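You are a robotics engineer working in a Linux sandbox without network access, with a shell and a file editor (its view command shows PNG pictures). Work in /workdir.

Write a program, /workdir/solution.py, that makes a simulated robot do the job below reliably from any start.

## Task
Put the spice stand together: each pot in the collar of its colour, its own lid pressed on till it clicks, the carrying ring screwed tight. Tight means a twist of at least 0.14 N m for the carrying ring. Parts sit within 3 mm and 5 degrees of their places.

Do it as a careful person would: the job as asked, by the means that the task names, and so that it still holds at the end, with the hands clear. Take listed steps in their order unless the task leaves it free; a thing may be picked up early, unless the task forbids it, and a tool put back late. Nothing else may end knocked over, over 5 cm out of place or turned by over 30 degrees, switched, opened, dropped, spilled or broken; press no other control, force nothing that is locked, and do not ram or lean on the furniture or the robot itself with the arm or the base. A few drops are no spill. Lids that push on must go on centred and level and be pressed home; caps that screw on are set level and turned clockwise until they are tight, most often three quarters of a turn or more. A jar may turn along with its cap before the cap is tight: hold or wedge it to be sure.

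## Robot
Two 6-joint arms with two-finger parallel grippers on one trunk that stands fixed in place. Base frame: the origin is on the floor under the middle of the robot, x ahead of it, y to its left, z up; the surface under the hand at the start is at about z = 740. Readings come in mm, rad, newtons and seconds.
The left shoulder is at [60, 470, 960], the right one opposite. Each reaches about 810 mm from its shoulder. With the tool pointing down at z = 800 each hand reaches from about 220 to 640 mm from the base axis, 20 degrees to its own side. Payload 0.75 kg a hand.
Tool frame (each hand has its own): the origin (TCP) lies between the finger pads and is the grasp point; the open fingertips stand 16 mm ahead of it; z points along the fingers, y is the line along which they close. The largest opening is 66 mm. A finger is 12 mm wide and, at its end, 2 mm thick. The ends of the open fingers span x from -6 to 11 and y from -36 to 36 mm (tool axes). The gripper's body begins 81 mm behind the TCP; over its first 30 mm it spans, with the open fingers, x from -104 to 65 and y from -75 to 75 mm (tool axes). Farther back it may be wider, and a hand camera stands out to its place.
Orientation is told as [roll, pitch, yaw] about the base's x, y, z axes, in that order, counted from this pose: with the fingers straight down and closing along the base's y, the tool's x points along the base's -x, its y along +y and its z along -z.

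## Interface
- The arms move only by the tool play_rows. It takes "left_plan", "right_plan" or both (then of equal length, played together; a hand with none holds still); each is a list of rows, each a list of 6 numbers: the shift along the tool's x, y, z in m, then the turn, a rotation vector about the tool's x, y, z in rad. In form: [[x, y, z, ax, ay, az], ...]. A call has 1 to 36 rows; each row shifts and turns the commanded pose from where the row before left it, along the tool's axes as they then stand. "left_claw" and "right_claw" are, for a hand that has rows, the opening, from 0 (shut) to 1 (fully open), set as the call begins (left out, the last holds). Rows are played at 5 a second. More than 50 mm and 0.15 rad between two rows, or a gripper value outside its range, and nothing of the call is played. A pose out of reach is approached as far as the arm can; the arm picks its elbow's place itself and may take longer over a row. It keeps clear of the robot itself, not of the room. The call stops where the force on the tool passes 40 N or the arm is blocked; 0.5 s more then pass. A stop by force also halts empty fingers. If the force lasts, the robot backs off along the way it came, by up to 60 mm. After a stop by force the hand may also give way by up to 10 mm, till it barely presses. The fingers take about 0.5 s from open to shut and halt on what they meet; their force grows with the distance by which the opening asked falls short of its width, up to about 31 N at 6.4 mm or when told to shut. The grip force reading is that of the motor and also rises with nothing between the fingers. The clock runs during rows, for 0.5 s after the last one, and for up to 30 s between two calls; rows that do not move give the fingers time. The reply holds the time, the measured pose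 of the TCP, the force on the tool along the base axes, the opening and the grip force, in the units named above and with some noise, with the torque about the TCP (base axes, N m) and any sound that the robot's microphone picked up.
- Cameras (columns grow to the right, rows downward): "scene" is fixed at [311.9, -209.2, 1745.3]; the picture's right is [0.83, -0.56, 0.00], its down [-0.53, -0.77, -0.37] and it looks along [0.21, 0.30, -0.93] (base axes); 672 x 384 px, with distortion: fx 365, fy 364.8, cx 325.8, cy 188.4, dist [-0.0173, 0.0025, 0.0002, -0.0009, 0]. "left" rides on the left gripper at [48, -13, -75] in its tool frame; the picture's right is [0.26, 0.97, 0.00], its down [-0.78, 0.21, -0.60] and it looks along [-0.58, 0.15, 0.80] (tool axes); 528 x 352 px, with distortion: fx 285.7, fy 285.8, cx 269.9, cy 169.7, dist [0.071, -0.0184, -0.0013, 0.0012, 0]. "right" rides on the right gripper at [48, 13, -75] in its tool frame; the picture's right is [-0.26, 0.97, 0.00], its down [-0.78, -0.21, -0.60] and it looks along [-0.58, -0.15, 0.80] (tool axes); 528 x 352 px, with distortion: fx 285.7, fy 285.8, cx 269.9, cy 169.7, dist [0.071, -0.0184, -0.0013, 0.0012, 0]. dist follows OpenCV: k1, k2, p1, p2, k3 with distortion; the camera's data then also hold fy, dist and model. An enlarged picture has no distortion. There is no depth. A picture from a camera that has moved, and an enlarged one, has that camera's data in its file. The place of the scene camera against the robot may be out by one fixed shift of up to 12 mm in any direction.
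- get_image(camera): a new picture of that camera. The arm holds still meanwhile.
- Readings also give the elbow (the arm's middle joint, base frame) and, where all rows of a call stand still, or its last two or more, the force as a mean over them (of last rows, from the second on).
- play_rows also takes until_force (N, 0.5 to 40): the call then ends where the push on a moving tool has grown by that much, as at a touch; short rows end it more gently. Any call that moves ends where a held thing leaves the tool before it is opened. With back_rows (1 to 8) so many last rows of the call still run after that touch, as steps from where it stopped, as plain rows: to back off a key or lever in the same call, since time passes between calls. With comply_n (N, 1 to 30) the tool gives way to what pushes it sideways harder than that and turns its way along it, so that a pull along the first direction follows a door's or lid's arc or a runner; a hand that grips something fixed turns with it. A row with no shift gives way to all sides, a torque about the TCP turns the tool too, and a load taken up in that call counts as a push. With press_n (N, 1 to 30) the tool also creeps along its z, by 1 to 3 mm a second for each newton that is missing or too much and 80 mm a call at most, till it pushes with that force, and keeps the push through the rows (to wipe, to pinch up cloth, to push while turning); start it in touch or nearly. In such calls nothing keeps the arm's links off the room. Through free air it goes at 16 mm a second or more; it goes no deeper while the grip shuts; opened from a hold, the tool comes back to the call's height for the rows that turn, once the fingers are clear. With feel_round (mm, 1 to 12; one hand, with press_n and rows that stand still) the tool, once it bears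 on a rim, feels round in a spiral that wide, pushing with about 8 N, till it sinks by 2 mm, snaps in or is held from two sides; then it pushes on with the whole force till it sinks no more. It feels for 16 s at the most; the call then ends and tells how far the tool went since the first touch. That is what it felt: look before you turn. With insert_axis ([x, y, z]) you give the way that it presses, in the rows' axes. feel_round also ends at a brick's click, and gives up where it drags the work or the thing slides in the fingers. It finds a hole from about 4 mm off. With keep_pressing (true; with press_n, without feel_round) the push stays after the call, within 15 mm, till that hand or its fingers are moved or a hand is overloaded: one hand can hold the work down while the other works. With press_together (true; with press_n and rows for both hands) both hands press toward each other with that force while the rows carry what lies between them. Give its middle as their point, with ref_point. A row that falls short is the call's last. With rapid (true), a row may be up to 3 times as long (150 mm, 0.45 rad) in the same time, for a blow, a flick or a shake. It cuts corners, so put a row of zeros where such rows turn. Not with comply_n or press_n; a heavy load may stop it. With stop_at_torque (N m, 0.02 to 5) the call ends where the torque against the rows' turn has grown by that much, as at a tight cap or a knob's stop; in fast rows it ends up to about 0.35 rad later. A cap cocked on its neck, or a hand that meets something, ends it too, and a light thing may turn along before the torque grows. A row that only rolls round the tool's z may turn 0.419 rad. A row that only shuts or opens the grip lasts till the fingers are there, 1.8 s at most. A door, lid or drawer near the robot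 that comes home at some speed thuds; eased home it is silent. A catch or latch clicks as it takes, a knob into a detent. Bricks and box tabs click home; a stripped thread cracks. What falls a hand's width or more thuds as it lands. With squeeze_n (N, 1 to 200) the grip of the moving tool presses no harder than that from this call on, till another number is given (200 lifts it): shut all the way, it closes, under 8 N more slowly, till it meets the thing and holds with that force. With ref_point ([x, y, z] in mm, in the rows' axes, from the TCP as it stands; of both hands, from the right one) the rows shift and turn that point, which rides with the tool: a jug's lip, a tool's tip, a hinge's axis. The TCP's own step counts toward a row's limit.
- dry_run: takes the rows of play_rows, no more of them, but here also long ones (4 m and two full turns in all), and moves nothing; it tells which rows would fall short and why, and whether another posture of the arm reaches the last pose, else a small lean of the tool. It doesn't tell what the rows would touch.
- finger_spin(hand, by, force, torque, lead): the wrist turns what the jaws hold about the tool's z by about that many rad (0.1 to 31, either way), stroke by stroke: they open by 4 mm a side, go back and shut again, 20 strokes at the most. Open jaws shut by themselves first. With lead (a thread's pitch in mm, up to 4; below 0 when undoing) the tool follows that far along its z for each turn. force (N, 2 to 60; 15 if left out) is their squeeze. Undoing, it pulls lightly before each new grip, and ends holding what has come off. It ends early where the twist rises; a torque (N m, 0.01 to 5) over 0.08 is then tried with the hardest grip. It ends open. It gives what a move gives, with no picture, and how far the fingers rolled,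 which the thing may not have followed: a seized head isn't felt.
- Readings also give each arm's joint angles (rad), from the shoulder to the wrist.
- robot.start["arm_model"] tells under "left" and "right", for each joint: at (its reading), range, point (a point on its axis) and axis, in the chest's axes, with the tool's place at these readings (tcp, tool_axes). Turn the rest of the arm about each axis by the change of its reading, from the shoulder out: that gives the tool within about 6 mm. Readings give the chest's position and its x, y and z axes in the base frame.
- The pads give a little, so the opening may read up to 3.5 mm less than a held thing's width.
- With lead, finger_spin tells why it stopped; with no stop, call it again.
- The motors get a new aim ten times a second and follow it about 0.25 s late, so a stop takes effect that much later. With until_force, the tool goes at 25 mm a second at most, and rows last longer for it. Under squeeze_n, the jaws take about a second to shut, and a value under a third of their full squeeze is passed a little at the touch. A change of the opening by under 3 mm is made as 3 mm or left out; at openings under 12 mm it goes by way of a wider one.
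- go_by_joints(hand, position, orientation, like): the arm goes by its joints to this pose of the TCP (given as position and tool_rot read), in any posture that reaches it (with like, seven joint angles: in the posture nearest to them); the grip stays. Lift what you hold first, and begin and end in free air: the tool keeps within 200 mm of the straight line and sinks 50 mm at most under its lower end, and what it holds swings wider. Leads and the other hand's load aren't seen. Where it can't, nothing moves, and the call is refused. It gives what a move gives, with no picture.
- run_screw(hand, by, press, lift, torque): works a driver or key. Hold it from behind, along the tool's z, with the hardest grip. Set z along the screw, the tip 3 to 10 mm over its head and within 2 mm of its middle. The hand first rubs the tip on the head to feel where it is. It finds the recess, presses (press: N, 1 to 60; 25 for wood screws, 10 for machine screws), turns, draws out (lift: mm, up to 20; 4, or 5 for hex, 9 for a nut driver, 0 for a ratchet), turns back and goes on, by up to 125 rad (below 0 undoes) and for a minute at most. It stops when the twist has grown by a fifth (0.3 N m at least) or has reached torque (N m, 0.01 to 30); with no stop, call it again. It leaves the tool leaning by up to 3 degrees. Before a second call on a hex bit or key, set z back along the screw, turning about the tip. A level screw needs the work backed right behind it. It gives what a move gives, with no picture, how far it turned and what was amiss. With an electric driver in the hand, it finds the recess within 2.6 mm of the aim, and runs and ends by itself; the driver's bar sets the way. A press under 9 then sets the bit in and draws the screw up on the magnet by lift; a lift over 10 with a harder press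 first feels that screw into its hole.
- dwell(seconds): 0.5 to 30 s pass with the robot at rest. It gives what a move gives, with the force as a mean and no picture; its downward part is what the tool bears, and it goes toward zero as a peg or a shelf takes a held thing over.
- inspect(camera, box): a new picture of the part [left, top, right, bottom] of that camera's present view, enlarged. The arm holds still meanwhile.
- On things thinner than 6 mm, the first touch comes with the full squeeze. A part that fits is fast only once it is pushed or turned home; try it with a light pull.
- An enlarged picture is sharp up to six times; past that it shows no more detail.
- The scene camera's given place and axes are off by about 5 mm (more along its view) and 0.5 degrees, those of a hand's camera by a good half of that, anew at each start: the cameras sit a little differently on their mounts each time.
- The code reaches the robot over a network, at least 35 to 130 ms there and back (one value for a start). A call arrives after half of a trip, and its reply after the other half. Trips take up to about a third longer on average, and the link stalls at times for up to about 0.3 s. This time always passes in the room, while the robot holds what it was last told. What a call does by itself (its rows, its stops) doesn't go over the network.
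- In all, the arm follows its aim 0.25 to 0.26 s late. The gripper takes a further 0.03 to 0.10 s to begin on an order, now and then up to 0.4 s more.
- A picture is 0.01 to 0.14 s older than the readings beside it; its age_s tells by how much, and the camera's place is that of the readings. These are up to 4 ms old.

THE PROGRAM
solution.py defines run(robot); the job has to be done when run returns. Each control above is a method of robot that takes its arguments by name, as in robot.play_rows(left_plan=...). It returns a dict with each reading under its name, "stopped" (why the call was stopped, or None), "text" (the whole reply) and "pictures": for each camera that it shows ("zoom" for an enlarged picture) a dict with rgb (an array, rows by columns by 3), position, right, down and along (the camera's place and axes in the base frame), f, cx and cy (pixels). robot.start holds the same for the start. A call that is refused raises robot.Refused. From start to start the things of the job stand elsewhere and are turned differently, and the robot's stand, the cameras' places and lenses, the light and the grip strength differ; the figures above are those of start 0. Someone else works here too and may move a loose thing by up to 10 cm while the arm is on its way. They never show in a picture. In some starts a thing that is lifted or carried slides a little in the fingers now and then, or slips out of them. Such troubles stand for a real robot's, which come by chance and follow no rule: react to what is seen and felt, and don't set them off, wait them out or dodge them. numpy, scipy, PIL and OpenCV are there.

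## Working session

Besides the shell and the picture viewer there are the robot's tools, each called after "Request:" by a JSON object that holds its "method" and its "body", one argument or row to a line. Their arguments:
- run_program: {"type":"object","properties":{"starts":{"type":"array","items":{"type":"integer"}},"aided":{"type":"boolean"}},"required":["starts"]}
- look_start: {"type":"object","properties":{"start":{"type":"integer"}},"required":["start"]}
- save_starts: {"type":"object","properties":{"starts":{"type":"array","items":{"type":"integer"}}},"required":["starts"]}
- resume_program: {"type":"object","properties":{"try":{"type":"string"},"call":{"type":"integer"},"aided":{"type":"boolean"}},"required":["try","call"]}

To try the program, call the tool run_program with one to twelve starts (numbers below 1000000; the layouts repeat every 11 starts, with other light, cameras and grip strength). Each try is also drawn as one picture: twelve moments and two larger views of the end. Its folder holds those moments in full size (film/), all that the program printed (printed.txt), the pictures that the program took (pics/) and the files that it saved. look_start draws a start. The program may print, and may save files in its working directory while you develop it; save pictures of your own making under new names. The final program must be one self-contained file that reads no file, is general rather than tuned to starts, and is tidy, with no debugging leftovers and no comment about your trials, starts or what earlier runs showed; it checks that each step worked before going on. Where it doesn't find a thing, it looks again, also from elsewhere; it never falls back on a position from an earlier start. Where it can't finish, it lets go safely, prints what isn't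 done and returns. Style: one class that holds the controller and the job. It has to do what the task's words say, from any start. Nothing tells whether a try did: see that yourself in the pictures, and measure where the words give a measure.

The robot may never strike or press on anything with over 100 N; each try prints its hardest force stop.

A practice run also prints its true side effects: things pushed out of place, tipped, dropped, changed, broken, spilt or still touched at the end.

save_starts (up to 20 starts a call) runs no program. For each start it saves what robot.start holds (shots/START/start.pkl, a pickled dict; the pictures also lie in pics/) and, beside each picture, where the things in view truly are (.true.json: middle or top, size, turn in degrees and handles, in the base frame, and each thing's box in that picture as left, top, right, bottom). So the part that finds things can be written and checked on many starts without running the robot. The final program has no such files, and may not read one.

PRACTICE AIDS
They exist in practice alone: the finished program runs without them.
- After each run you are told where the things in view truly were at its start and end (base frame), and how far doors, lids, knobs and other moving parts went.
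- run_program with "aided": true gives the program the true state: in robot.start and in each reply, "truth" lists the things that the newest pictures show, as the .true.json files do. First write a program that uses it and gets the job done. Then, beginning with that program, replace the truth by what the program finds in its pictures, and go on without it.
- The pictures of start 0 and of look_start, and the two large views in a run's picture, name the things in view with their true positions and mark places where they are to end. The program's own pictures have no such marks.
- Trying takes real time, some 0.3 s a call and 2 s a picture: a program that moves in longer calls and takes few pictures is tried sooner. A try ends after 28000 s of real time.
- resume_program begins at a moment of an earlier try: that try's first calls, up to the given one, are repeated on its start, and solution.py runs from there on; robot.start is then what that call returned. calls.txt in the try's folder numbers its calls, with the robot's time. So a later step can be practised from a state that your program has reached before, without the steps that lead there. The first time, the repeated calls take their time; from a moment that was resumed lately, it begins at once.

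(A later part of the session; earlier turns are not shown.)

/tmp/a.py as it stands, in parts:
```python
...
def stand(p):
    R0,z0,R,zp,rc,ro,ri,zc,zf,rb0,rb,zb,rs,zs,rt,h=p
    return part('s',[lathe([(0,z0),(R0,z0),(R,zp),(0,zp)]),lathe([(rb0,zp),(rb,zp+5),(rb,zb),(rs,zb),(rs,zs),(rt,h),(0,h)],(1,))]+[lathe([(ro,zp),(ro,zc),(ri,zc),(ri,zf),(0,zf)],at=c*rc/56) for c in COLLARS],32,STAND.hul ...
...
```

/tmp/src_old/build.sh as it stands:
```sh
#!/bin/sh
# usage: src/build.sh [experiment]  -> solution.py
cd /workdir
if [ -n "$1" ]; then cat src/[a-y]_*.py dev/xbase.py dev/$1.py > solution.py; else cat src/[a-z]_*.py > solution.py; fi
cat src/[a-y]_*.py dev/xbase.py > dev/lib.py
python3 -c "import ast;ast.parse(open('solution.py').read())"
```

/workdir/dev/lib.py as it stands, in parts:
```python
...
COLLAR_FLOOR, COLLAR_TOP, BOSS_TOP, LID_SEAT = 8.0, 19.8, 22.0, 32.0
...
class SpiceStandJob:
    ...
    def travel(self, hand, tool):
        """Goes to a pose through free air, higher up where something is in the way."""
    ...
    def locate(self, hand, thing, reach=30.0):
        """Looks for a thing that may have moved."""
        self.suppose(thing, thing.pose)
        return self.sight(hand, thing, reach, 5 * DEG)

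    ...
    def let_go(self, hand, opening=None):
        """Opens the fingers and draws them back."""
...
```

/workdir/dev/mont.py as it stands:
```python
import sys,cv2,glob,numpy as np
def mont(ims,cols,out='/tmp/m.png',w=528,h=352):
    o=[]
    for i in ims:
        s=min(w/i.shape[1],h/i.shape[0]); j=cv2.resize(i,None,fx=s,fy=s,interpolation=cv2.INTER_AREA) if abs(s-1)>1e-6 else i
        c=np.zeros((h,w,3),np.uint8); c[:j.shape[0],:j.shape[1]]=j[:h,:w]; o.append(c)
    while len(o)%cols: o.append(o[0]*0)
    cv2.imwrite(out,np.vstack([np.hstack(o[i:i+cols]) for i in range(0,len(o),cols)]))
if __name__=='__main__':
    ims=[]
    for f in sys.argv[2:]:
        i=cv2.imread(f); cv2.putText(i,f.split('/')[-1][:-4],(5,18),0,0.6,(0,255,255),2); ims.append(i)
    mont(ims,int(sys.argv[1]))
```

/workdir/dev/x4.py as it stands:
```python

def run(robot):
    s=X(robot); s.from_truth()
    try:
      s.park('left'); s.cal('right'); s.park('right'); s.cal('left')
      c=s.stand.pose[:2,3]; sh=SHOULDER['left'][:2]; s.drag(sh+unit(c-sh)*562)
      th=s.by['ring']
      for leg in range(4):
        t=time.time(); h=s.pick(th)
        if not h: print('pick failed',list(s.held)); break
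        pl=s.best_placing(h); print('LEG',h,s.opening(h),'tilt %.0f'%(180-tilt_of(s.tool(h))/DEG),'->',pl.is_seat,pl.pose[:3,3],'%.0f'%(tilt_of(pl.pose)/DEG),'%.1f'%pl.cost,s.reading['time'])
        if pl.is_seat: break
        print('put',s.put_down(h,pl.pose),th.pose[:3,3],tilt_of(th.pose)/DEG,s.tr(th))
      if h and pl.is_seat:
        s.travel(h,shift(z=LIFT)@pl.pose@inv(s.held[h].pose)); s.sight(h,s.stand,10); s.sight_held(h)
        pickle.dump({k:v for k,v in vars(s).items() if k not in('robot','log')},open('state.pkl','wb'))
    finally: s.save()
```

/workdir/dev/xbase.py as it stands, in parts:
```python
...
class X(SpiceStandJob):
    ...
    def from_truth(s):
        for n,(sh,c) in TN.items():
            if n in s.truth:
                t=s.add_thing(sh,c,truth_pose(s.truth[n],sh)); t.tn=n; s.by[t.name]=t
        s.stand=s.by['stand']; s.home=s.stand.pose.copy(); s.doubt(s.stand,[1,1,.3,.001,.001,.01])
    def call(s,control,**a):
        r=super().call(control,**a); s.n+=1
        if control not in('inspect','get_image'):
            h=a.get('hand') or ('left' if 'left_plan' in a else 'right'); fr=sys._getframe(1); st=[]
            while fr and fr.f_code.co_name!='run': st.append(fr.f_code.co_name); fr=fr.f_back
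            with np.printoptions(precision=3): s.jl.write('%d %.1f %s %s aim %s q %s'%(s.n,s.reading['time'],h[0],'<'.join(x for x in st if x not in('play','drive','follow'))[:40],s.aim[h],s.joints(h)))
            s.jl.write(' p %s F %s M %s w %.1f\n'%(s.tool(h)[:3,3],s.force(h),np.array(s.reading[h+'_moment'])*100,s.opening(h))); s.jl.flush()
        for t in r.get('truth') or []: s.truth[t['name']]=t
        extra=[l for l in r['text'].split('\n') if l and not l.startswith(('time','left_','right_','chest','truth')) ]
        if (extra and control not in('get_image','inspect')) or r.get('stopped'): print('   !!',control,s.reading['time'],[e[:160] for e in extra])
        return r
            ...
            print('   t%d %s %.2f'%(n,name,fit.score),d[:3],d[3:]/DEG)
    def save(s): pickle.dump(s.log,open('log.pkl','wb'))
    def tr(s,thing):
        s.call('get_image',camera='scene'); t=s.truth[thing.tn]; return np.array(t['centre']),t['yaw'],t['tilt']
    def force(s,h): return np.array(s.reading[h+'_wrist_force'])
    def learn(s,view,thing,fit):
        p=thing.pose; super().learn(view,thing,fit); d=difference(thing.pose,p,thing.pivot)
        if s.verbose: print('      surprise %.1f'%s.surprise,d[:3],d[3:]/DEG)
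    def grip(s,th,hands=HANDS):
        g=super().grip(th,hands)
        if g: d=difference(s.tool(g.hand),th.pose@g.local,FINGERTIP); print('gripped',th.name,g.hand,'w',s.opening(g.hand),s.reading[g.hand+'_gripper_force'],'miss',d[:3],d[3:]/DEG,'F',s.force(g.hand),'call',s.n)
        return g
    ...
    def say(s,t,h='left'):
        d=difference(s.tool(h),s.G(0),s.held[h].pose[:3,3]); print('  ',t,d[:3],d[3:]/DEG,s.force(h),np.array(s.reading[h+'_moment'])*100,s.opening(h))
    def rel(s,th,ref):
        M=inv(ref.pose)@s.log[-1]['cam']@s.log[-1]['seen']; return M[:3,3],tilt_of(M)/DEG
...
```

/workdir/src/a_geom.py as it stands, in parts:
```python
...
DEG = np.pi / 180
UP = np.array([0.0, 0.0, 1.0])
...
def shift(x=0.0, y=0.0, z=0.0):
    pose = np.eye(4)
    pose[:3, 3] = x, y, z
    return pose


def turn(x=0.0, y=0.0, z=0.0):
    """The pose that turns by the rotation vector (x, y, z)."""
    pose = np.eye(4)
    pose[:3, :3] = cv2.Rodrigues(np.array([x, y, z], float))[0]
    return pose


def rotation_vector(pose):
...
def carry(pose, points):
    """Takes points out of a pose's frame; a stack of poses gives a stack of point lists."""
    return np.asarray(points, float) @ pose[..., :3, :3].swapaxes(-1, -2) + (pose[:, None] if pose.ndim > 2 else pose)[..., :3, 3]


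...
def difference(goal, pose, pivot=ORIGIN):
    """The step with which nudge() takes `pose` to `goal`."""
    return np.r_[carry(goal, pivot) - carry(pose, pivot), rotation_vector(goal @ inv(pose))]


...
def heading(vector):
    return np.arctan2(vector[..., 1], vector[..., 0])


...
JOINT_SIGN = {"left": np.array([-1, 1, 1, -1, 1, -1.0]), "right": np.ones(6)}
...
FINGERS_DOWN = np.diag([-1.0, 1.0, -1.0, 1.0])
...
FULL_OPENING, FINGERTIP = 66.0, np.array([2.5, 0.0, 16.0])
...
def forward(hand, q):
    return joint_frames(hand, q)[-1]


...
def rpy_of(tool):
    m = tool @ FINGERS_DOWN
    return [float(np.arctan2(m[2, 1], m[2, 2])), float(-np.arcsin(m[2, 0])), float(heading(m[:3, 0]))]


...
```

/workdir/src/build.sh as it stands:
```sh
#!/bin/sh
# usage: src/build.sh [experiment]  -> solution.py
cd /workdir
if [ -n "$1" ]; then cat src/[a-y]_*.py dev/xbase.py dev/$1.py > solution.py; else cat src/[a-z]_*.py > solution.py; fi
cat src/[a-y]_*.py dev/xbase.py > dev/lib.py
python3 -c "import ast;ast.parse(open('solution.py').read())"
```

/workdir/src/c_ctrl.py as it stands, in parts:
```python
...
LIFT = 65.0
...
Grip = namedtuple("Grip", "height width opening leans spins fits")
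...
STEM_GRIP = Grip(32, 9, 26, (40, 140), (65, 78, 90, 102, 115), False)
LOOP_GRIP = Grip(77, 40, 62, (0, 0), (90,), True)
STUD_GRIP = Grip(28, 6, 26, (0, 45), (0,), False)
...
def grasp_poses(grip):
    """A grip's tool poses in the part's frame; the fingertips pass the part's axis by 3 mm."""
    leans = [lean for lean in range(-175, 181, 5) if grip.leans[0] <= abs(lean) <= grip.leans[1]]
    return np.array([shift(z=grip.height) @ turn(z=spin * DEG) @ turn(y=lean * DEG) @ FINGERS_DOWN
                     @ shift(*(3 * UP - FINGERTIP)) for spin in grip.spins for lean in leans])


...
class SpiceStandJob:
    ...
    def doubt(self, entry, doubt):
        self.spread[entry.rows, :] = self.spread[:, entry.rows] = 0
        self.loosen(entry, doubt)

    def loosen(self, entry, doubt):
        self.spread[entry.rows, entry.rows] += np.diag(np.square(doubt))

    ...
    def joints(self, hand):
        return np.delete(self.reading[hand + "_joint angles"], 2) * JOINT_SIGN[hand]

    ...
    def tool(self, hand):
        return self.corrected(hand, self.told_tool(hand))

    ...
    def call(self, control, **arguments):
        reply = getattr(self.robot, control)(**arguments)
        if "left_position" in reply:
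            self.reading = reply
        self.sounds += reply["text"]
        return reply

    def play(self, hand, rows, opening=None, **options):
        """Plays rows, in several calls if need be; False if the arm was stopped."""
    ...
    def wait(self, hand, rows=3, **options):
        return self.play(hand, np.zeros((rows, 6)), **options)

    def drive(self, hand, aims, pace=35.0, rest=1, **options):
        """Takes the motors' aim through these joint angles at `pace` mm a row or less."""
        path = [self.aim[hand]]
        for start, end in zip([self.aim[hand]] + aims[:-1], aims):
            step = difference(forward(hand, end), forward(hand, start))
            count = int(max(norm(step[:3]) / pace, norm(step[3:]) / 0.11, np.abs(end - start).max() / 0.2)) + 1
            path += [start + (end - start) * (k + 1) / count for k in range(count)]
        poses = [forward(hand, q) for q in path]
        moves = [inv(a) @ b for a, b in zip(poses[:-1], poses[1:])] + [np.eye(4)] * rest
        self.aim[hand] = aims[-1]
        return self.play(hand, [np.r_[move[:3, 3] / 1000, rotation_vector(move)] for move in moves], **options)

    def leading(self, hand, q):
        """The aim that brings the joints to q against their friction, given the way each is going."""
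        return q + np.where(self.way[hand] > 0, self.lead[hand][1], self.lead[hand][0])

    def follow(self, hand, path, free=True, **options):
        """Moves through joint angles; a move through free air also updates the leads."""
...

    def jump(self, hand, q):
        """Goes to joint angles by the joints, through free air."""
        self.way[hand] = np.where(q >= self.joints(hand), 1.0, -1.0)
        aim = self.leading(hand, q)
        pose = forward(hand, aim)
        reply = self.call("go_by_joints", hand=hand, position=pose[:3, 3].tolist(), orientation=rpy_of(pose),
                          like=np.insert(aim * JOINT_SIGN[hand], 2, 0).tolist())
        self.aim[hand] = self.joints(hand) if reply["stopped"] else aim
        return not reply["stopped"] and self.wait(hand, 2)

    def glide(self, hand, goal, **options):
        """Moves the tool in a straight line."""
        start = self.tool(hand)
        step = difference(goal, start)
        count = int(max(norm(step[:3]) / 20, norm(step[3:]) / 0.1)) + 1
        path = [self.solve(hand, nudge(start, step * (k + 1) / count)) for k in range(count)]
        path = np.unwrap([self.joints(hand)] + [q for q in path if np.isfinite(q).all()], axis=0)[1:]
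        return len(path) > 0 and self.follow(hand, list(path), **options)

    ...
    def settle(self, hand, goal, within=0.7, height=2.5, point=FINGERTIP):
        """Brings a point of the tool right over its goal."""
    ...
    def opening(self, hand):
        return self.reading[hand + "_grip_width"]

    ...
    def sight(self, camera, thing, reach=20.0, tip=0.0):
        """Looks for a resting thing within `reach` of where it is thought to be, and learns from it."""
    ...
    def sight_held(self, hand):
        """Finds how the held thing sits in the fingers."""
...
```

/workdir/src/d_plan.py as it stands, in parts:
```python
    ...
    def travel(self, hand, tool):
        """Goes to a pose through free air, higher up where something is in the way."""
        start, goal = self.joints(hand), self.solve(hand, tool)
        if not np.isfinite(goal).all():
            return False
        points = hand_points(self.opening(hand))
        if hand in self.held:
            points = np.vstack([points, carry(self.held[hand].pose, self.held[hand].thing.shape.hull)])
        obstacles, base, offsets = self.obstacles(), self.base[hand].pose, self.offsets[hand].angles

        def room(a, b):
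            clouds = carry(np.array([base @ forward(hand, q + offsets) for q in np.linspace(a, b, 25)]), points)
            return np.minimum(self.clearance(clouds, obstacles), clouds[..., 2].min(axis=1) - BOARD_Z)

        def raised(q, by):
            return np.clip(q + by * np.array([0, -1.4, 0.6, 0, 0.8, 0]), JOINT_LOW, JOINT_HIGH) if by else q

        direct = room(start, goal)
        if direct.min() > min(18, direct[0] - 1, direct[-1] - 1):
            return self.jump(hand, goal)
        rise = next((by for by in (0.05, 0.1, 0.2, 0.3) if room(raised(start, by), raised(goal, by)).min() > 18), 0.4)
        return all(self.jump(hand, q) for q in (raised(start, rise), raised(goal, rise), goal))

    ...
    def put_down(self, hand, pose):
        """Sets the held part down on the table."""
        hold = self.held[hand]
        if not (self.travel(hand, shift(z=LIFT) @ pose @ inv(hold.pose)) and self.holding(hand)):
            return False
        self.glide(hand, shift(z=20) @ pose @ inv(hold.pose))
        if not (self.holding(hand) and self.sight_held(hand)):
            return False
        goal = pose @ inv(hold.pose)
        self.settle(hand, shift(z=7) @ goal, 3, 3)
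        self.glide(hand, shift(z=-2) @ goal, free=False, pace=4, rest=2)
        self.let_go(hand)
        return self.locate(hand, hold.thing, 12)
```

```bash
cd /workdir && python3 - <<'E'
p='src/c_ctrl.py'; s=open(p).read()
a=s.index("    def drive("); b=s.index("    def leading(")
s=s[:a]+'''    def drive(self, hand, aims, pace=40.0, rest=1, **options):
        """Takes the motors' aim through these joint angles at `pace` mm a row or less."""
        path = [self.aim[hand]]
        for end in aims:
            fine = np.linspace(path[-1], end, 2 + int(np.abs(end - path[-1]).max() / 0.05))
            steps = np.array([difference(forward(hand, b), forward(hand, a)) for a, b in zip(fine[:-1], fine[1:])])
            rows = np.max([norm(steps[:, :3], axis=1) / pace, norm(steps[:, 3:], axis=1) / 0.135,
                           np.abs(np.diff(fine, axis=0)).max(axis=1) / 0.2], axis=0) + 1e-9
            marks = np.linspace(0, rows.sum(), int(rows.sum()) + 2)[1:]
            path += list(np.column_stack([np.interp(marks, np.r_[0, rows.cumsum()], angles) for angles in fine.T]))
        poses = [forward(hand, q) for q in path]
        moves = [inv(a) @ b for a, b in zip(poses[:-1], poses[1:])] + [np.eye(4)] * rest
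        self.aim[hand] = aims[-1]
        return self.play(hand, [np.r_[move[:3, 3] / 1000, rotation_vector(move)] for move in moves], **options)

'''+s[b:]
a=s.index("    def jump("); b=s.index("    def glide(")
s=s[:a]+'''    def anchor(self, hand):
        """Sets the motors' aim to where the arm is, so that it is known again."""
        self.aim[hand] = self.joints(hand) + self.lead[hand].mean(axis=0)
        pose = forward(hand, self.aim[hand])
        self.call("go_by_joints", hand=hand, position=pose[:3, 3].tolist(), orientation=rpy_of(pose),
                  like=np.insert(self.aim[hand] * JOINT_SIGN[hand], 2, 0).tolist())

'''+s[b:]
open(p,'w').write(s)
p='src/d_plan.py'; s=open(p).read()
s=s.replace("return self.jump(hand, goal)","return self.follow(hand, [goal], rest=2)")
s=s.replace("return all(self.jump(hand, q) for q in (raised(start, rise), raised(goal, rise), goal))","return self.follow(hand, [raised(start, rise), raised(goal, rise), goal], rest=2)")
s=s.replace("""        self.settle(hand, shift(z=7) @ goal, 3, 3)
""","""        if not self.settle(hand, shift(z=7) @ goal, 3, 3):
            return False
""")
open(p,'w').write(s)
p='dev/xbase.py'; s=open(p).read()
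s=s.replace("'chest','truth'))","'chest','truth')) and 'joints allow' not in l")
s=s.replace("s.doubt(s.stand,[1,1,.3,.001,.001,.01])","s.doubt(s.stand,[1,1,.3,.001,.001,.01])\n        if hasattr(s.robot,'play_rows'): s.anchor('left'); s.anchor('right')")
s=s.replace("if s.verbose: print('      surprise","if s.verbose and s.surprise>3: print('      surprise")
open(p,'w').write(s)
E
src/build.sh x4
```

```text
(no output)
```

Request:
{"method": "run_program", "body": {
  "starts": [10],
  "aided": true
}}

```text
start 10: the program crashed; ended at 118 s after 80 calls; force stops 0; side effects: sp handle is still touched; sp handle does not stay where it was left; picture: runs/024_start10/film.png
truly, at the start (base frame, mm): round spice stand middle [539.0, 115.0, 766.0], turned -94.0 degrees; red spice pot middle [685.0, 129.0, 769.0], turned -101.0 degrees; green spice pot middle [639.0, 295.0, 769.0], turned 63.0 degrees; blue spice pot middle [594.0, -108.0, 769.0], turned -92.0 degrees; white spice pot middle [540.0, 461.0, 769.0], turned 80.0 degrees; red pot lid middle [422.0, 401.0, 764.0], turned 105.0 degrees; green pot lid middle [486.0, -50.0, 764.0], turned -23.0 degrees; blue pot lid middle [472.0, 294.0, 764.0], turned -25.0 degrees; white pot lid middle [443.0, -219.0, 764.0], turned -134.0 degrees; carrying ring middle [654.0, -149.0, 759.0], turned -24.0 degrees; grey felt board middle [549.0, 139.0, 750.0], turned -92.0 degrees
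truly, at the end (base frame, mm): round spice stand middle [511.0, 135.0, 766.0], turned -94.0 degrees; red spice pot middle [685.0, 129.0, 769.0], turned -101.0 degrees; green spice pot middle [639.0, 295.0, 769.0], turned 63.0 degrees; blue spice pot middle [594.0, -108.0, 769.0], turned -92.0 degrees; white spice pot middle [540.0, 461.0, 769.0], turned 80.0 degrees; red pot lid middle [422.0, 401.0, 764.0], turned 105.0 degrees; green pot lid middle [486.0, -50.0, 764.0], turned -23.0 degrees; blue pot lid middle [472.0, 294.0, 764.0], turned -25.0 degrees; white pot lid middle [443.0, -219.0, 764.0], turned -134.0 degrees; carrying ring middle [511.0, 134.0, 890.0], turned -20.0 degrees; grey felt board middle [549.0, 139.0, 750.0], turned -92.0 degrees; leaflet middle [837.0, 158.0, 873.0], turned -93.0 degrees
   t0 fingers 0.97 [  0.4  -3.3 -11.3] [ 0. -0.  0.]
   t1 stand 0.72 [ 1.6 -2.2 -2.6] [-0.9  0.5 -1.1]
   t2 stand 0.72 [-0.2  0.   0.4] [0.1 0.  0. ]
   t3 stand 0.73 [ 0.5  0.3 -0.5] [-0.   0.3  0. ]
cal right True [ 0.  -0.1  0.2  0.4 -0.9 -0.9] [-1.5 -2.3 -0.3] [-0.6  3.  11.1]
   t4 fingers 0.94 [-3.7 -1.2 -5. ] [ 0. -0. -0.]
   t5 stand 0.68 [-2.3  2.8 -2.9] [0.9 1.6 0.5]
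   t6 stand 0.68 [ 0.2 -0.   0.5] [ 0.   0.2 -0. ]
   t7 stand 0.69 [ 0.2 -0.1 -0.6] [ 0.  -0.1 -0.1]
cal left True [-0.3 -0.3  0.5  0.4 -1.8  0. ] [-2.7  1.7 -0.3] [3.7 1.  4.9]
   t8 stand 0.67 [0.1 0.2 0.4] [ 0.1 -0.   0. ]
   t9 stand 0.70 [-0.3  1.3 -0.9] [-0.2  0.6  0. ]
gripped stand left w 5.3 33.5 miss [-0.2 -0.4  1.6] [-0.1  0.  -0.1] F [-6.3  4.3 -0.3] call 31
drag 2.402603267831803 5.3
   t10 stand 0.72 [ 0.1 -0.7  0.5] [-0.5 -0.3  0. ]
   hand [-27.8  21.3  -1.2] stand [-27.8  20.5   0.4] 48.2
   t11 ring 0.78 [ 2.2  0.5 -2.1] [ 3.1  5.1 -0.2]
   t12 ring 0.75 [-0.6  0.9  1.7] [ 0.1  1.  -0.1]
gripped ring right w 8.1 32.8 miss [-0.9  0.1 -2.2] [ 0.1  0.2 -0.5] F [10.2  3.3 -0.5] call 52
   t13 ring 0.67 [-2.6  0.2 56.9] [-0.1 -0.8 -1. ]
LEG right 8.1 tilt 50 -> False [331.5   0.  740. ] 0 10.5 75.7
   t14 ring 0.77 [-324.2  150.4   54. ] [ -9.6 108.5 -86.7]
   t15 ring 0.77 [ 0.6 -0.5 -1.8] [-0.1  0.1  0.1]
put True [333.   -0.4 737.3] 0.015825570212821105 (array([334.,   1., 789.]), -150.0, 0)
   t16 ring 0.66 [1.2 2.3 2.5] [-0.4  0.2  0.1]
   t17 ring 0.57 [ 0.4 -0.7  0.7] [-0.3  0.2 -0.3]
gripped ring left w 38.1 32.7 miss [0.  0.  0.1] [-0.   0.1  0.1] F [ 6.2 -9.9  0.7] call 75
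   t18 ring 0.63 [-1.   2.7 58.6] [0.3 0.4 0.1]
LEG left 38.1 tilt 1 -> True [511.7 135.6 772.7] 0 0.5 112.2
   t19 stand 0.72 [ 0.1 -0.2  0.5] [-0.3 -0.2 -0. ]
   t20 ring 0.65 [176.3 134.6 100.7] [  0.1   0.1 130.1]
Traceback (most recent call last):
  File "solution.py", line 1158, in run
    pickle.dump({k:v for k,v in vars(s).items() if k not in('robot','log')},open('state.pkl','wb'))
    ~~~~~~~~~~~^^^^^^^^^^^^^^^^^^^^^^^^^^^^^^^^^^^^^^^^^^^^^^^^^^^^^^^^^^^^^^^^^^^^^^^^^^^^^^^^^^^^
_pickle.PicklingError: Can't pickle <class '<run_path>.Grip'>: import of module '<run_path>' failed
```

```bash
cd /workdir && python3 - <<'E'
p='dev/xbase.py'; s=open(p).read()
s=s.replace("    def save(s):","""    def checkpoint(s):
        class P(pickle.Pickler):
            def persistent_id(p,o): return next((k for k,v in globals().items() if v is o and (k.endswith('_GRIP') or k in('POT','LID','RING','STAND'))),None) if isinstance(o,(Grip,SimpleNamespace)) else None
        P(open('state%d.pkl'%s.n,'wb')).dump({k:v for k,v in vars(s).items() if k not in('robot','log','jl','reading') and not callable(v)}); print('checkpoint',s.n)
    @classmethod
    def restore(c,robot,path):
        class U(pickle.Unpickler):
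            def persistent_load(p,k): return globals()[k]
        s=c.__new__(c); vars(s).update(U(open(path,'rb')).load()); s.robot=robot; s.reading=robot.start; s.log=[]; s.jl=open('joints.txt','w'); return s
    def save(s):""")
open(p,'w').write(s)
p='dev/x4.py'; s=open(p).read()
a=s.index("        pickle.dump"); b=s.index("    finally")
s=s[:a]+"        s.pl=pl; s.wait(h,1); s.checkpoint()\n"+s[b:]
open(p,'w').write(s)
E
src/build.sh x4; python3 dev/mont.py 2 runs/024_start10/t01[6789].jpg
```

```text
(no output)
```

View /tmp/m.png

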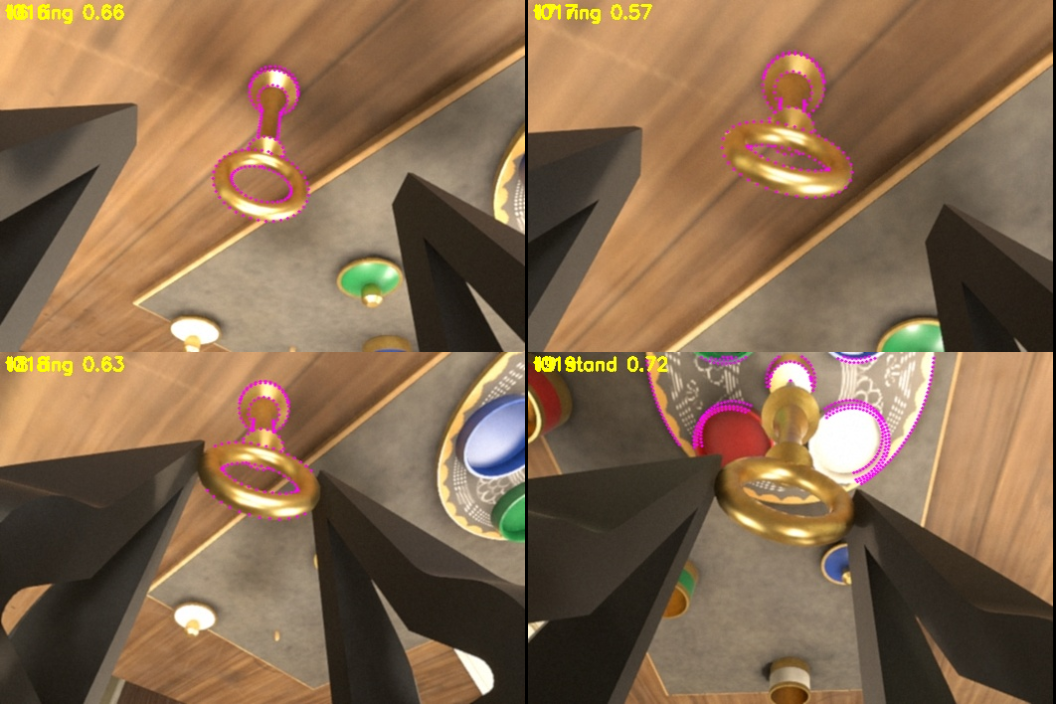

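Request:
{"method": "run_program", "body": {
  "starts": [10],
  "aided": true
}}

```text
start 10: the program ran to its end; ended at 127 s after 90 calls; force stops 0; side effects: sp handle is still touched; picture: runs/025_start10/film.png
truly, at the start (base frame, mm): round spice stand middle [539.0, 115.0, 766.0], turned -94.0 degrees; red spice pot middle [685.0, 129.0, 769.0], turned -101.0 degrees; green spice pot middle [639.0, 295.0, 769.0], turned 63.0 degrees; blue spice pot middle [594.0, -108.0, 769.0], turned -92.0 degrees; white spice pot middle [540.0, 461.0, 769.0], turned 80.0 degrees; red pot lid middle [422.0, 401.0, 764.0], turned 105.0 degrees; green pot lid middle [486.0, -50.0, 764.0], turned -23.0 degrees; blue pot lid middle [472.0, 294.0, 764.0], turned -25.0 degrees; white pot lid middle [443.0, -219.0, 764.0], turned -134.0 degrees; carrying ring middle [654.0, -149.0, 759.0], turned -24.0 degrees; grey felt board middle [549.0, 139.0, 750.0], turned -92.0 degrees
truly, at the end (base frame, mm): round spice stand middle [512.0, 132.0, 766.0], turned -94.0 degrees; red spice pot middle [685.0, 129.0, 769.0], turned -101.0 degrees; green spice pot middle [639.0, 295.0, 769.0], turned 63.0 degrees; blue spice pot middle [594.0, -108.0, 769.0], turned -92.0 degrees; white spice pot middle [540.0, 461.0, 769.0], turned 80.0 degrees; red pot lid middle [422.0, 401.0, 764.0], turned 105.0 degrees; green pot lid middle [486.0, -50.0, 764.0], turned -23.0 degrees; blue pot lid middle [472.0, 294.0, 764.0], turned -25.0 degrees; white pot lid middle [443.0, -219.0, 764.0], turned -134.0 degrees; carrying ring middle [512.0, 133.0, 890.0], turned 131.0 degrees; grey felt board middle [549.0, 139.0, 750.0], turned -92.0 degrees; leaflet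 middle [837.0, 158.0, 873.0], turned -93.0 degrees
   t0 fingers 0.97 [  0.4  -3.3 -11.3] [ 0. -0.  0.]
   t1 stand 0.72 [ 1.6 -2.2 -2.6] [-0.9  0.5 -1.1]
   t2 stand 0.72 [-0.2  0.   0.3] [0.1 0.  0. ]
   t3 stand 0.72 [ 0.5  0.3 -0.5] [-0.   0.3  0.1]
cal right True [ 0.  -0.1  0.2  0.4 -0.8 -0.9] [-1.5 -2.3 -0.3] [-0.6  2.9 11.1]
   t4 fingers 0.94 [-3.7 -1.2 -5. ] [ 0. -0. -0.]
   t5 stand 0.68 [-2.3  2.9 -2.8] [0.9 1.6 0.5]
   t6 stand 0.67 [ 0.  -0.   0.5] [ 0.1  0.2 -0. ]
   t7 stand 0.69 [-0.  -0.3 -0.7] [-0.  -0.  -0.1]
cal left True [-0.3 -0.4  0.6  0.4 -1.7 -0. ] [-2.5  1.6 -0.4] [3.7 0.9 4.9]
   t8 stand 0.67 [0.2 0.3 0.4] [ 0.2 -0.1  0. ]
   t9 stand 0.69 [-0.4  1.2 -1. ] [-0.1  0.7  0.1]
gripped stand left w 5.3 32.7 miss [-0.3 -0.6 -0.8] [-0.2  0.2 -0.2] F [ 4.  -2.3  8.4] call 30
drag 2.4000221312448926 5.3
   t10 stand 0.72 [-0.4 -0.3  0.4] [-0.4 -0.3  0.1]
   hand [-27.2  18.    0.1] stand [-27.7  17.7   0.3] 46.2
   t11 ring 0.76 [ 1.7  0.6 -1.7] [ 3.   5.1 -0.2]
   t12 ring 0.74 [-0.4  0.9  1.4] [ 0.3  1.1 -0.1]
gripped ring right w 8.1 33.4 miss [-0.9  0.5 -1.5] [0.1 0.  0.2] F [ 5.8  1.7 -0.1] call 54
   t13 ring 0.66 [-1.3  0.2 57.1] [-1.5 -1.1 -1.5]
LEG right 8.1 tilt 50 -> False [331.5   0.  740. ] 0 10.3 76.7
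   t14 ring 0.77 [-322.5  149.1   55.2] [ -7.2 108.2 -85.4]
   t15 ring 0.78 [-1.8 -0.9 -1.6] [-0.1  0.1  0.3]
put True [331.2  -1.4 737.5] 0.014999804904617232 (array([333.,   0., 789.]), -150.0, 0)
   t16 ring 0.67 [1.8 2.6 2.8] [-0.4  0.2  0.2]
   t17 ring 0.58 [ 0.4 -0.4  0.2] [-0.3  0.3 -0.3]
gripped ring left w 38.1 32.8 miss [-1.1  1.8 -0.4] [ 0.4 -0.  -0.1] F [ 4.1 -6.8  0.5] call 84
   t18 ring 0.65 [-1.3  1.8 61.9] [-0.   0.2  0.2]
LEG left 38.1 tilt 1 -> True [511.8 133.  772.6] 0 0.5 121.6
   t19 stand 0.65 [ 0.  -1.4 -0.3] [ 0.1  0.8 -0.2]
   t20 ring 0.74 [178.6 132.1 100.7] [  0.1  -0.1 -79.1]
checkpoint 90
```

```bash
cd /workdir && cat > dev/x6.py <<'E'

def run(robot):
    s=X.restore(robot,'/workdir/runs/025_start10/state90.pkl'); h='left'; g=s.held[h]; th=g.thing; s.verbose=False
    try:
      print(g.pose[:3,3],g.pose[:3,2],s.joints(h))
      R=s.pl.pose.copy(); R[:3,3]=0; R=turn(z=s.joints(h)[5]+2.5)@R
      s.G=G=lambda z: shift(*carry(s.stand.pose,[0,0,BOSS_TOP+z]))@R@inv(g.pose)
      s.travel(h,G(LIFT)); s.sight(h,s.stand,6); s.glide(h,G(30)); s.sight(h,s.stand,6); s.sight_held(h)
      print(s.settle(h,G(14),0.6,2.5,g.pose[:3,3])); s.say('hover'); print(s.tr(th),s.tr(s.stand))
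      for z in (8,4,0,-4,-8):
        s.glide(h,G(z),free=False,pace=4,rest=2); s.say('down %d'%z); print('       ',s.tr(th))
      s.sight_held(h)
      for i in range(14):
        a=s.aim[h]+[0,0,0,0,0,.39]; ok=s.drive(h,[a],rest=2,stop_at_torque=0.3); s.say('turn %.2f %.2f'%(s.aim[h][5],s.joints(h)[5])); print('       ',s.tr(th),s.tr(s.stand)[:2])
        if not ok: break
      s.sight_held(h)
    finally: s.save()
E
src/build.sh x6
```

```text
(no output)
```

Request:
{"method": "resume_program", "body": {
  "try": "025_start10",
  "call": 90,
  "aided": true
}}

```text
start 10: the program ran to its end; ended at 176 s after 65 calls; force stops 0; side effects: sp handle is still touched; picture: runs/026_start10/film.png
truly, at the start (base frame, mm): round spice stand middle [539.0, 115.0, 766.0], turned -94.0 degrees; red spice pot middle [685.0, 129.0, 769.0], turned -101.0 degrees; green spice pot middle [639.0, 295.0, 769.0], turned 63.0 degrees; blue spice pot middle [594.0, -108.0, 769.0], turned -92.0 degrees; white spice pot middle [540.0, 461.0, 769.0], turned 80.0 degrees; red pot lid middle [422.0, 401.0, 764.0], turned 105.0 degrees; green pot lid middle [486.0, -50.0, 764.0], turned -23.0 degrees; blue pot lid middle [472.0, 294.0, 764.0], turned -25.0 degrees; white pot lid middle [443.0, -219.0, 764.0], turned -134.0 degrees; carrying ring middle [654.0, -149.0, 759.0], turned -24.0 degrees; grey felt board middle [549.0, 139.0, 750.0], turned -92.0 degrees
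truly, at the end (base frame, mm): round spice stand middle [513.0, 131.0, 766.0], turned -94.0 degrees; red spice pot middle [685.0, 129.0, 769.0], turned -101.0 degrees; green spice pot middle [639.0, 295.0, 769.0], turned 63.0 degrees; blue spice pot middle [594.0, -109.0, 769.0], turned -92.0 degrees; white spice pot middle [541.0, 461.0, 769.0], turned 80.0 degrees; red pot lid middle [422.0, 401.0, 764.0], turned 105.0 degrees; green pot lid middle [486.0, -50.0, 764.0], turned -23.0 degrees; blue pot lid middle [472.0, 294.0, 764.0], turned -25.0 degrees; white pot lid middle [443.0, -219.0, 764.0], turned -134.0 degrees; carrying ring middle [513.0, 131.0, 824.0], turned 65.0 degrees; grey felt board middle [549.0, 138.0, 750.0], turned -92.0 degrees; leaflet middle [837.0, 158.0, 873.0], turned -93.0 degrees
.] 38.1
        (array([512., 131., 824.]), 17.0, 0)
   turn -2.12 -2.12 [ 2.1 -1.2  2.1] [ -0.6  -1.2 -21.6] [-8.6  6.9 11.6] [-12. -12.   3.] 38.1
        (array([512., 131., 824.]), -5.0, 0) (array([512., 131., 766.]), -94.0)
   turn -1.73 -1.73 [ 2.1 -1.8  2. ] [ -0.9  -1.4 -43.9] [-9.7  7.   9.4] [-9.  4.  4.] 38.1
        (array([512., 131., 824.]), -27.0, 0) (array([512., 131., 766.]), -94.0)
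   turn -1.34 -1.34 [ 2.3 -2.1  1.7] [ -0.9  -1.6 -66.3] [ 0.5  0.7 12.2] [14. 30.  4.] 38.1
        (array([512., 131., 824.]), -49.0, 0) (array([512., 131., 766.]), -94.0)
   turn -0.95 -0.95 [ 2.2 -2.4  1.5] [ -0.9  -1.8 -88.3] [ 1.  -0.7 12.1] [19. 25. -1.] 38.1
        (array([512., 131., 824.]), -72.0, 0) (array([512., 131., 766.]), -94.0)
   turn -0.56 -0.56 [ 1.7 -3.2  1.4] [  -1.    -2.  -110.9] [-5.5  5.3  6.9] [-25.  -6.   3.] 38.1
        (array([512., 131., 824.]), -94.0, 0) (array([512., 131., 766.]), -94.0)
   turn -0.17 -0.17 [ 1.1 -3.2  1.3] [  -1.    -1.9 -133.3] [-7.2  3.8  5.3] [-22.  -9.   7.] 38.1
        (array([512., 131., 824.]), -116.0, 0) (array([512., 131., 766.]), -94.0)
   turn 0.22 0.22 [ 0.6 -3.2  1.3] [  -1.    -2.  -155.7] [-5.6  4.6  7.1] [ -9. -14.   6.] 38.1
        (array([512., 131., 824.]), -139.0, 0) (array([512., 131., 766.]), -94.0)
   turn 0.61 0.61 [ 0.4 -2.9  1.1] [  -0.9   -1.8 -178. ] [ 5.9 -5.1 15.3] [ 9. 15.  5.] 38.1
        (array([512., 131., 824.]), -161.0, 0) (array([512., 131., 766.]), -94.0)
   turn 1.00 1.00 [ 0.1 -2.5  0.9] [  0.9   1.2 159.6] [ 5.9 -4.8 14.8] [16. 24.  6.] 38.1
        (array([512., 131., 824.]), 177.0, 0) (array([512., 131., 766.]), -94.0)
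   turn 1.39 1.39 [-0.1 -2.1  0.9] [  0.7   0.8 137.4] [-4.5  2.3  9.8] [1. 8. 7.] 38.1
        (array([512., 131., 824.]), 154.0, 0) (array([512., 131., 766.]), -94.0)
   turn 1.78 1.78 [-0.3 -1.7  0.8] [  0.5   0.4 114.8] [-3.5  3.2  9.9] [5. 6. 5.] 38.1
        (array([513., 131., 824.]), 132.0, 0) (array([513., 131., 766.]), -94.0)
   turn 2.17 2.17 [ 0.2 -1.3  0.6] [ 0.3 -0.1 92.5] [-12.4   9.2   8.5] [-22. -16.   7.] 38.1
        (array([513., 131., 824.]), 109.0, 0) (array([513., 131., 766.]), -94.0)
   turn 2.56 2.56 [ 0.7 -0.8  0.5] [ 0.2 -0.4 70.2] [-10.8   8.4   8.8] [-17. -16.   3.] 38.1
        (array([513., 131., 824.]), 87.0, 0) (array([513., 131., 766.]), -94.0)
   turn 2.95 2.95 [ 1.1 -0.7  0.4] [ 0.  -0.6 47.8] [-10.9   6.4   6.5] [ -7. -16.   5.] 38.1
        (array([513., 131., 824.]), 65.0, 0) (array([513., 131., 766.]), -94.0)
```

```bash
cd /workdir/runs/026_start10 && head -20 printed.txt; python3 ../../dev/mont.py 2 t001.jpg t002.jpg t003.jpg t004.jpg
```

```text
[ 0.1 -0.6 88.9] [ 0.  0. -1.] [-0.6  0.9  0.7 -0.   1.6  1.8]
True
   hover [-0.1 -0.5 12.6] [ 0.1  0.2 -0.4] [-11.6   8.5  -1.4] [-14.  -7.   2.] 38.1
(array([512., 131., 835.]), 17.0, 1) (array([512., 132., 766.]), -94.0, 0)
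   down 8 [-0.4  0.4  5.6] [0.2 0.1 0.1] [14.  -9.2 -1.3] [ 9.  8. -2.] 38.1
        (array([512., 131., 828.]), 17.0, 1)
   down 4 [-0.2  0.1  4.4] [0.1 0.1 0.1] [ 8.9 -5.4 -2.2] [13. 11.  0.] 38.1
        (array([512., 131., 827.]), 17.0, 1)
   down 0 [-0. -0.  2.] [ 0.1 -0.1  0.1] [ 8.2 -6.5 -1.1] [ 6. 11. -4.] 38.1
        (array([512., 131., 824.]), 17.0, 0)
   down -4 [ 0.5 -0.3  1.8] [-0.1 -0.2  0.1] [-3.8  3.6 10.1] [-7.  7. -1.] 38.1
        (array([512., 131., 824.]), 17.0, 0)
   down -8 [ 0.7 -0.4  1.8] [-0.1 -0.3  0.1] [-1.1  1.  15.9] [ 9. 32.  1.] 38.1
        (array([512., 131., 824.]), 17.0, 0)
   turn -2.12 -2.12 [ 2.1 -1.2  2.1] [ -0.6  -1.2 -21.6] [-8.6  6.9 11.6] [-12. -12.   3.] 38.1
        (array([512., 131., 824.]), -5.0, 0) (array([512., 131., 766.]), -94.0)
   turn -1.73 -1.73 [ 2.1 -1.8  2. ] [ -0.9  -1.4 -43.9] [-9.7  7.   9.4] [-9.  4.  4.] 38.1
        (array([512., 131., 824.]), -27.0, 0) (array([512., 131., 766.]), -94.0)
   turn -1.34 -1.34 [ 2.3 -2.1  1.7] [ -0.9  -1.6 -66.3] [ 0.5  0.7 12.2] [14. 30.  4.] 38.1
        (array([512., 131., 824.]), -49.0, 0) (array([512., 131., 766.]), -94.0)
```

View /tmp/m.png

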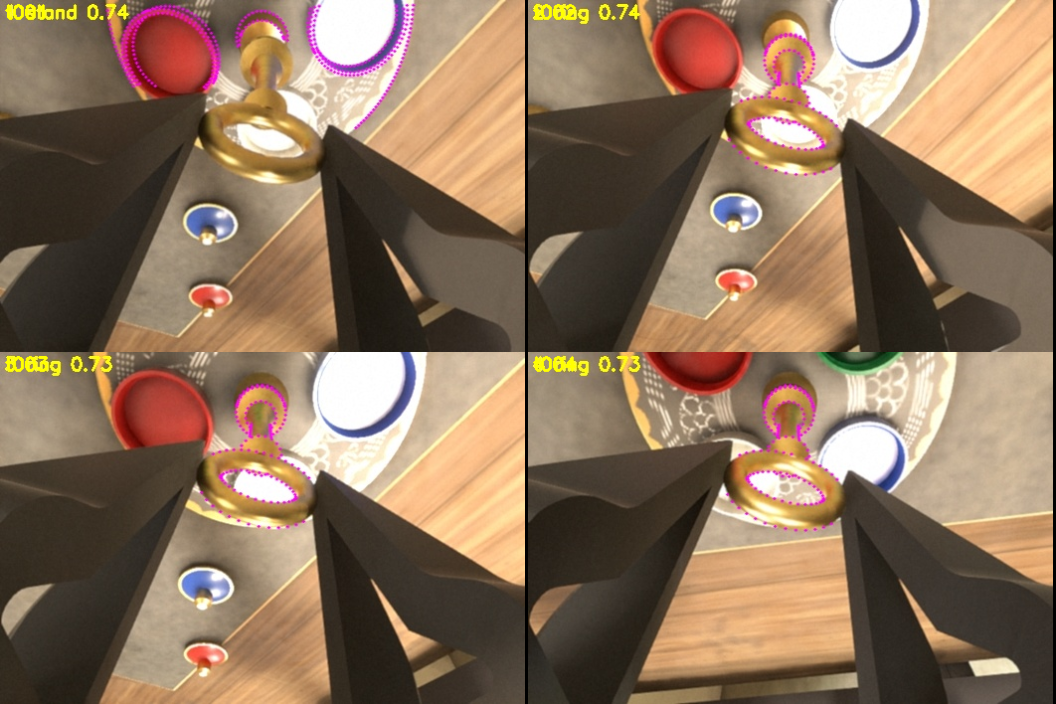

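```bash
cd /workdir && cat > dev/x6.py <<'E'

def run(robot):
    s=X.restore(robot,'/workdir/runs/025_start10/state90.pkl'); h='left'; g=s.held[h]; th=g.thing; s.verbose=False
    try:
      R=s.pl.pose.copy(); R[:3,3]=0; R=turn(z=s.joints(h)[5]+2.8)@R
      s.G=G=lambda z: shift(*carry(s.stand.pose,[0,0,BOSS_TOP+z]))@R@inv(g.pose)
      s.travel(h,G(LIFT)); s.sight(h,s.stand,6); s.glide(h,G(30)); s.sight(h,s.stand,6); s.sight_held(h)
      s.settle(h,G(14),0.6,2.5,g.pose[:3,3]); s.glide(h,G(-4),free=False,pace=4,rest=2); s.say('down'); s.checkpoint()
      for k in range(7):
        ms=[]; q0=s.joints(h)[5]
        while s.aim[h][5]<2.9:
          a=s.aim[h].copy(); a[5]=min(2.95,a[5]+.8); ok=s.drive(h,[a],rest=0,stop_at_torque=0.25); ms.append(s.reading['left_moment'][2])
          if not ok: break
        print('stroke %.2f'%(s.joints(h)[5]-q0),ms,s.force(h),s.tool(h)[2,3].round(1),s.tr(th),s.tr(s.stand)[:2],s.opening(h))
        if not ok: s.wait(h,3); print(s.reading['left_moment'],s.tr(th)); break
        s.wait(h,3,opening=62); a=s.aim[h].copy(); a[5]-=np.pi; s.drive(h,[a]); print('    open',s.tool(h)[2,3].round(1),s.tr(th)); s.wait(h,4,opening=0); s.checkpoint()
      s.let_go(h); s.locate(h,th,8); print(s.rel(th,s.stand))
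    finally: s.save()
E
src/build.sh x6
```

```text
(no output)
```

Request:
{"method": "resume_program", "body": {
  "try": "025_start10",
  "call": 90,
  "aided": true
}}

```text
start 10: the program ran to its end; ended at 250 s after 79 calls; force stops 0; side effects: none; picture: runs/027_start10/film.png
truly, at the start (base frame, mm): round spice stand middle [539.0, 115.0, 766.0], turned -94.0 degrees; red spice pot middle [685.0, 129.0, 769.0], turned -101.0 degrees; green spice pot middle [639.0, 295.0, 769.0], turned 63.0 degrees; blue spice pot middle [594.0, -108.0, 769.0], turned -92.0 degrees; white spice pot middle [540.0, 461.0, 769.0], turned 80.0 degrees; red pot lid middle [422.0, 401.0, 764.0], turned 105.0 degrees; green pot lid middle [486.0, -50.0, 764.0], turned -23.0 degrees; blue pot lid middle [472.0, 294.0, 764.0], turned -25.0 degrees; white pot lid middle [443.0, -219.0, 764.0], turned -134.0 degrees; carrying ring middle [654.0, -149.0, 759.0], turned -24.0 degrees; grey felt board middle [549.0, 139.0, 750.0], turned -92.0 degrees
truly, at the end (base frame, mm): round spice stand middle [514.0, 131.0, 766.0], turned -95.0 degrees; red spice pot middle [686.0, 129.0, 769.0], turned -101.0 degrees; green spice pot middle [639.0, 295.0, 769.0], turned 63.0 degrees; blue spice pot middle [594.0, -109.0, 769.0], turned -92.0 degrees; white spice pot middle [541.0, 461.0, 769.0], turned 80.0 degrees; green pot lid middle [486.0, -50.0, 764.0], turned -23.0 degrees; blue pot lid middle [472.0, 294.0, 764.0], turned -25.0 degrees; white pot lid middle [444.0, -219.0, 764.0], turned -134.0 degrees; carrying ring middle [514.0, 131.0, 821.0], turned 32.0 degrees; grey felt board middle [549.0, 138.0, 750.0], turned -92.0 degrees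; leaflet middle [837.0, 158.0, 873.0], turned -93.0 degrees
   down [ 0.4 -0.5  1.9] [-0.1 -0.4 -0.2] [ 8.7 -6.7  3.1] [31. -1.  3.] 38.1
checkpoint 104
stroke 5.73 [0.04, 0.06, 0.05, 0.07, 0.07, 0.08, 0.04, 0.04] [ 2.2 -3.1 -0.4] 863.4 (array([511., 133., 824.]), 66.0, 0) (array([511., 133., 766.]), -94.0) 38.1
    open 865.5 (array([511., 133., 824.]), 66.0, 0)
checkpoint 118
stroke 3.13 [0.06, 0.02, 0.03, 0.08] [-6.4  4.1  1. ] 865.5 (array([512., 132., 823.]), -114.0, 0) (array([512., 132., 766.]), -94.0) 38.1
    open 866.2 (array([512., 132., 823.]), -114.0, 0)
checkpoint 128
stroke 3.14 [0.03, 0.03, 0.09, 0.04] [-4.   1.8  0.9] 866.2 (array([512., 132., 823.]), 67.0, 0) (array([512., 132., 766.]), -94.0) 38.1
    open 868.0 (array([512., 132., 823.]), 67.0, 0)
checkpoint 138
stroke 3.13 [0.04, 0.04, 0.01, 0.03] [-0.9  0.4 -0.9] 867.8 (array([512., 132., 822.]), -112.0, 0) (array([512., 132., 766.]), -94.0) 38.1
    open 869.2 (array([512., 132., 822.]), -112.0, 0)
checkpoint 148
stroke 3.14 [0.0, 0.04, 0.04, -0.01] [ 0.5 -0.9  8.3] 875.2 (array([512., 132., 822.]), 77.0, 0) (array([512., 132., 766.]), -94.0) 31.0
    open 873.8 (array([512., 132., 822.]), 78.0, 0)
checkpoint 158
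   !! play_rows 243.8 ['stopped in row 6 (left hand): the torque grew by the amount asked; the commanded pose is now the measured one']
stroke 2.35 [0.03, 0.04, 0.22] [ 0.7 -1.7  1.9] 876.2 (array([514., 131., 821.]), 32.0, 0) (array([514., 131., 766.]), -95.0) 8.7
[0.05, -0.05, 0.2] (array([514., 131., 821.]), 32.0, 0)
(array([ 0. ,  4.2, 34.6]), np.float64(3.6225988635824353))
```

```bash
cd /workdir && python3 - <<'E'
p='src/c_ctrl.py'; s=open(p).read()
s=s.replace("LOOP_GRIP = Grip(77, 40,","LOOP_GRIP = Grip(70, 38,")
s=s.replace('''    return np.array([shift(z=grip.height) @ turn(z=spin * DEG) @ turn(y=lean * DEG) @ FINGERS_DOWN
                     @ shift(*(3 * UP - FINGERTIP)) for''','''    pinch = (FINGERTIP - 3 * UP) * (grip is not LOOP_GRIP, 1, 1)
    return np.array([shift(z=grip.height) @ turn(z=spin * DEG) @ turn(y=lean * DEG) @ FINGERS_DOWN @ shift(*-pinch)
                     for''')
open(p,'w').write(s)
E
cat > dev/x6.py <<'E'

def run(robot):
    s=X.restore(robot,'/workdir/runs/025_start10/state90.pkl'); h='left'; g=s.held[h]; th=g.thing; s.verbose=False
    try:
      R=s.pl.pose.copy(); R[:3,3]=0; R=turn(z=s.joints(h)[5]+2.8)@R
      s.G=G=lambda z: shift(*carry(s.stand.pose,[0,0,BOSS_TOP+z]))@R@inv(g.pose)
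      s.travel(h,G(LIFT))
      for off in ((1.5,0),(0,-1.5),(-2.5,0),(0,2.5),(3.5,0),(0,0)):
        s.glide(h,G(30)); s.loosen(s.stand,[2,2,0,0,0,.03]); s.sight(h,s.stand,6); s.sight_held(h)
        s.settle(h,shift(*off)@G(14),0.6,2.5,g.pose[:3,3]); s.say('hover %s'%(off,)); s.glide(h,shift(*off)@G(1),free=False,pace=4,rest=2); s.say('down'); print('       ',s.tr(th),s.tr(s.stand))
      s.glide(h,G(-4),free=False)
      for k in range(7):
        ms=[]; q0=s.joints(h)[5]
        a=s.aim[h].copy(); a[5]=2.95; ok=s.drive(h,[a],rest=0,stop_at_torque=0.12); ms.append(s.reading['left_moment'][2])
        print('stroke %.2f'%(s.joints(h)[5]-q0),ms,s.force(h),s.tool(h)[:3,3],s.tr(th),s.tr(s.stand)[:2],s.opening(h))
        if not ok: break
        s.wait(h,3,opening=62); a=s.aim[h].copy(); a[5]-=np.pi; s.drive(h,[a])
        def goal(z):
            T=s.stand.pose@shift(z=BOSS_TOP+z)@grasp_poses(LOOP_GRIP)[0]; return turn_to(T,s.tool(h))
        def turn_to(T,cur): return T@turn(z=heading((inv(T)@cur)[:3,0]))
        s.loosen(s.stand,[2,2,0,0,0,.1]); s.sight(h,s.stand,6); s.settle(h,goal(1.5),1.5,3); s.wait(h,4,opening=0); s.glide(h,shift(z=-6)@s.tool(h),free=False)
      s.checkpoint(); s.glide(h,shift(z=-10)@s.tool(h),free=False)
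      for i in range(22):
        a=s.aim[h].copy(); a[5]+=.03; s.drive(h,[a],rest=2); print('%.3f %.3f M%.2f F%.0f w%.1f'%(a[5],s.joints(h)[5],s.reading['left_moment'][2],s.force(h)[2],s.opening(h)),s.tr(th)[1],s.tr(s.stand)[1])
        if 'crack' in s.sounds: break
    finally: s.save()
E
src/build.sh x6
```

```text
(no output)
```

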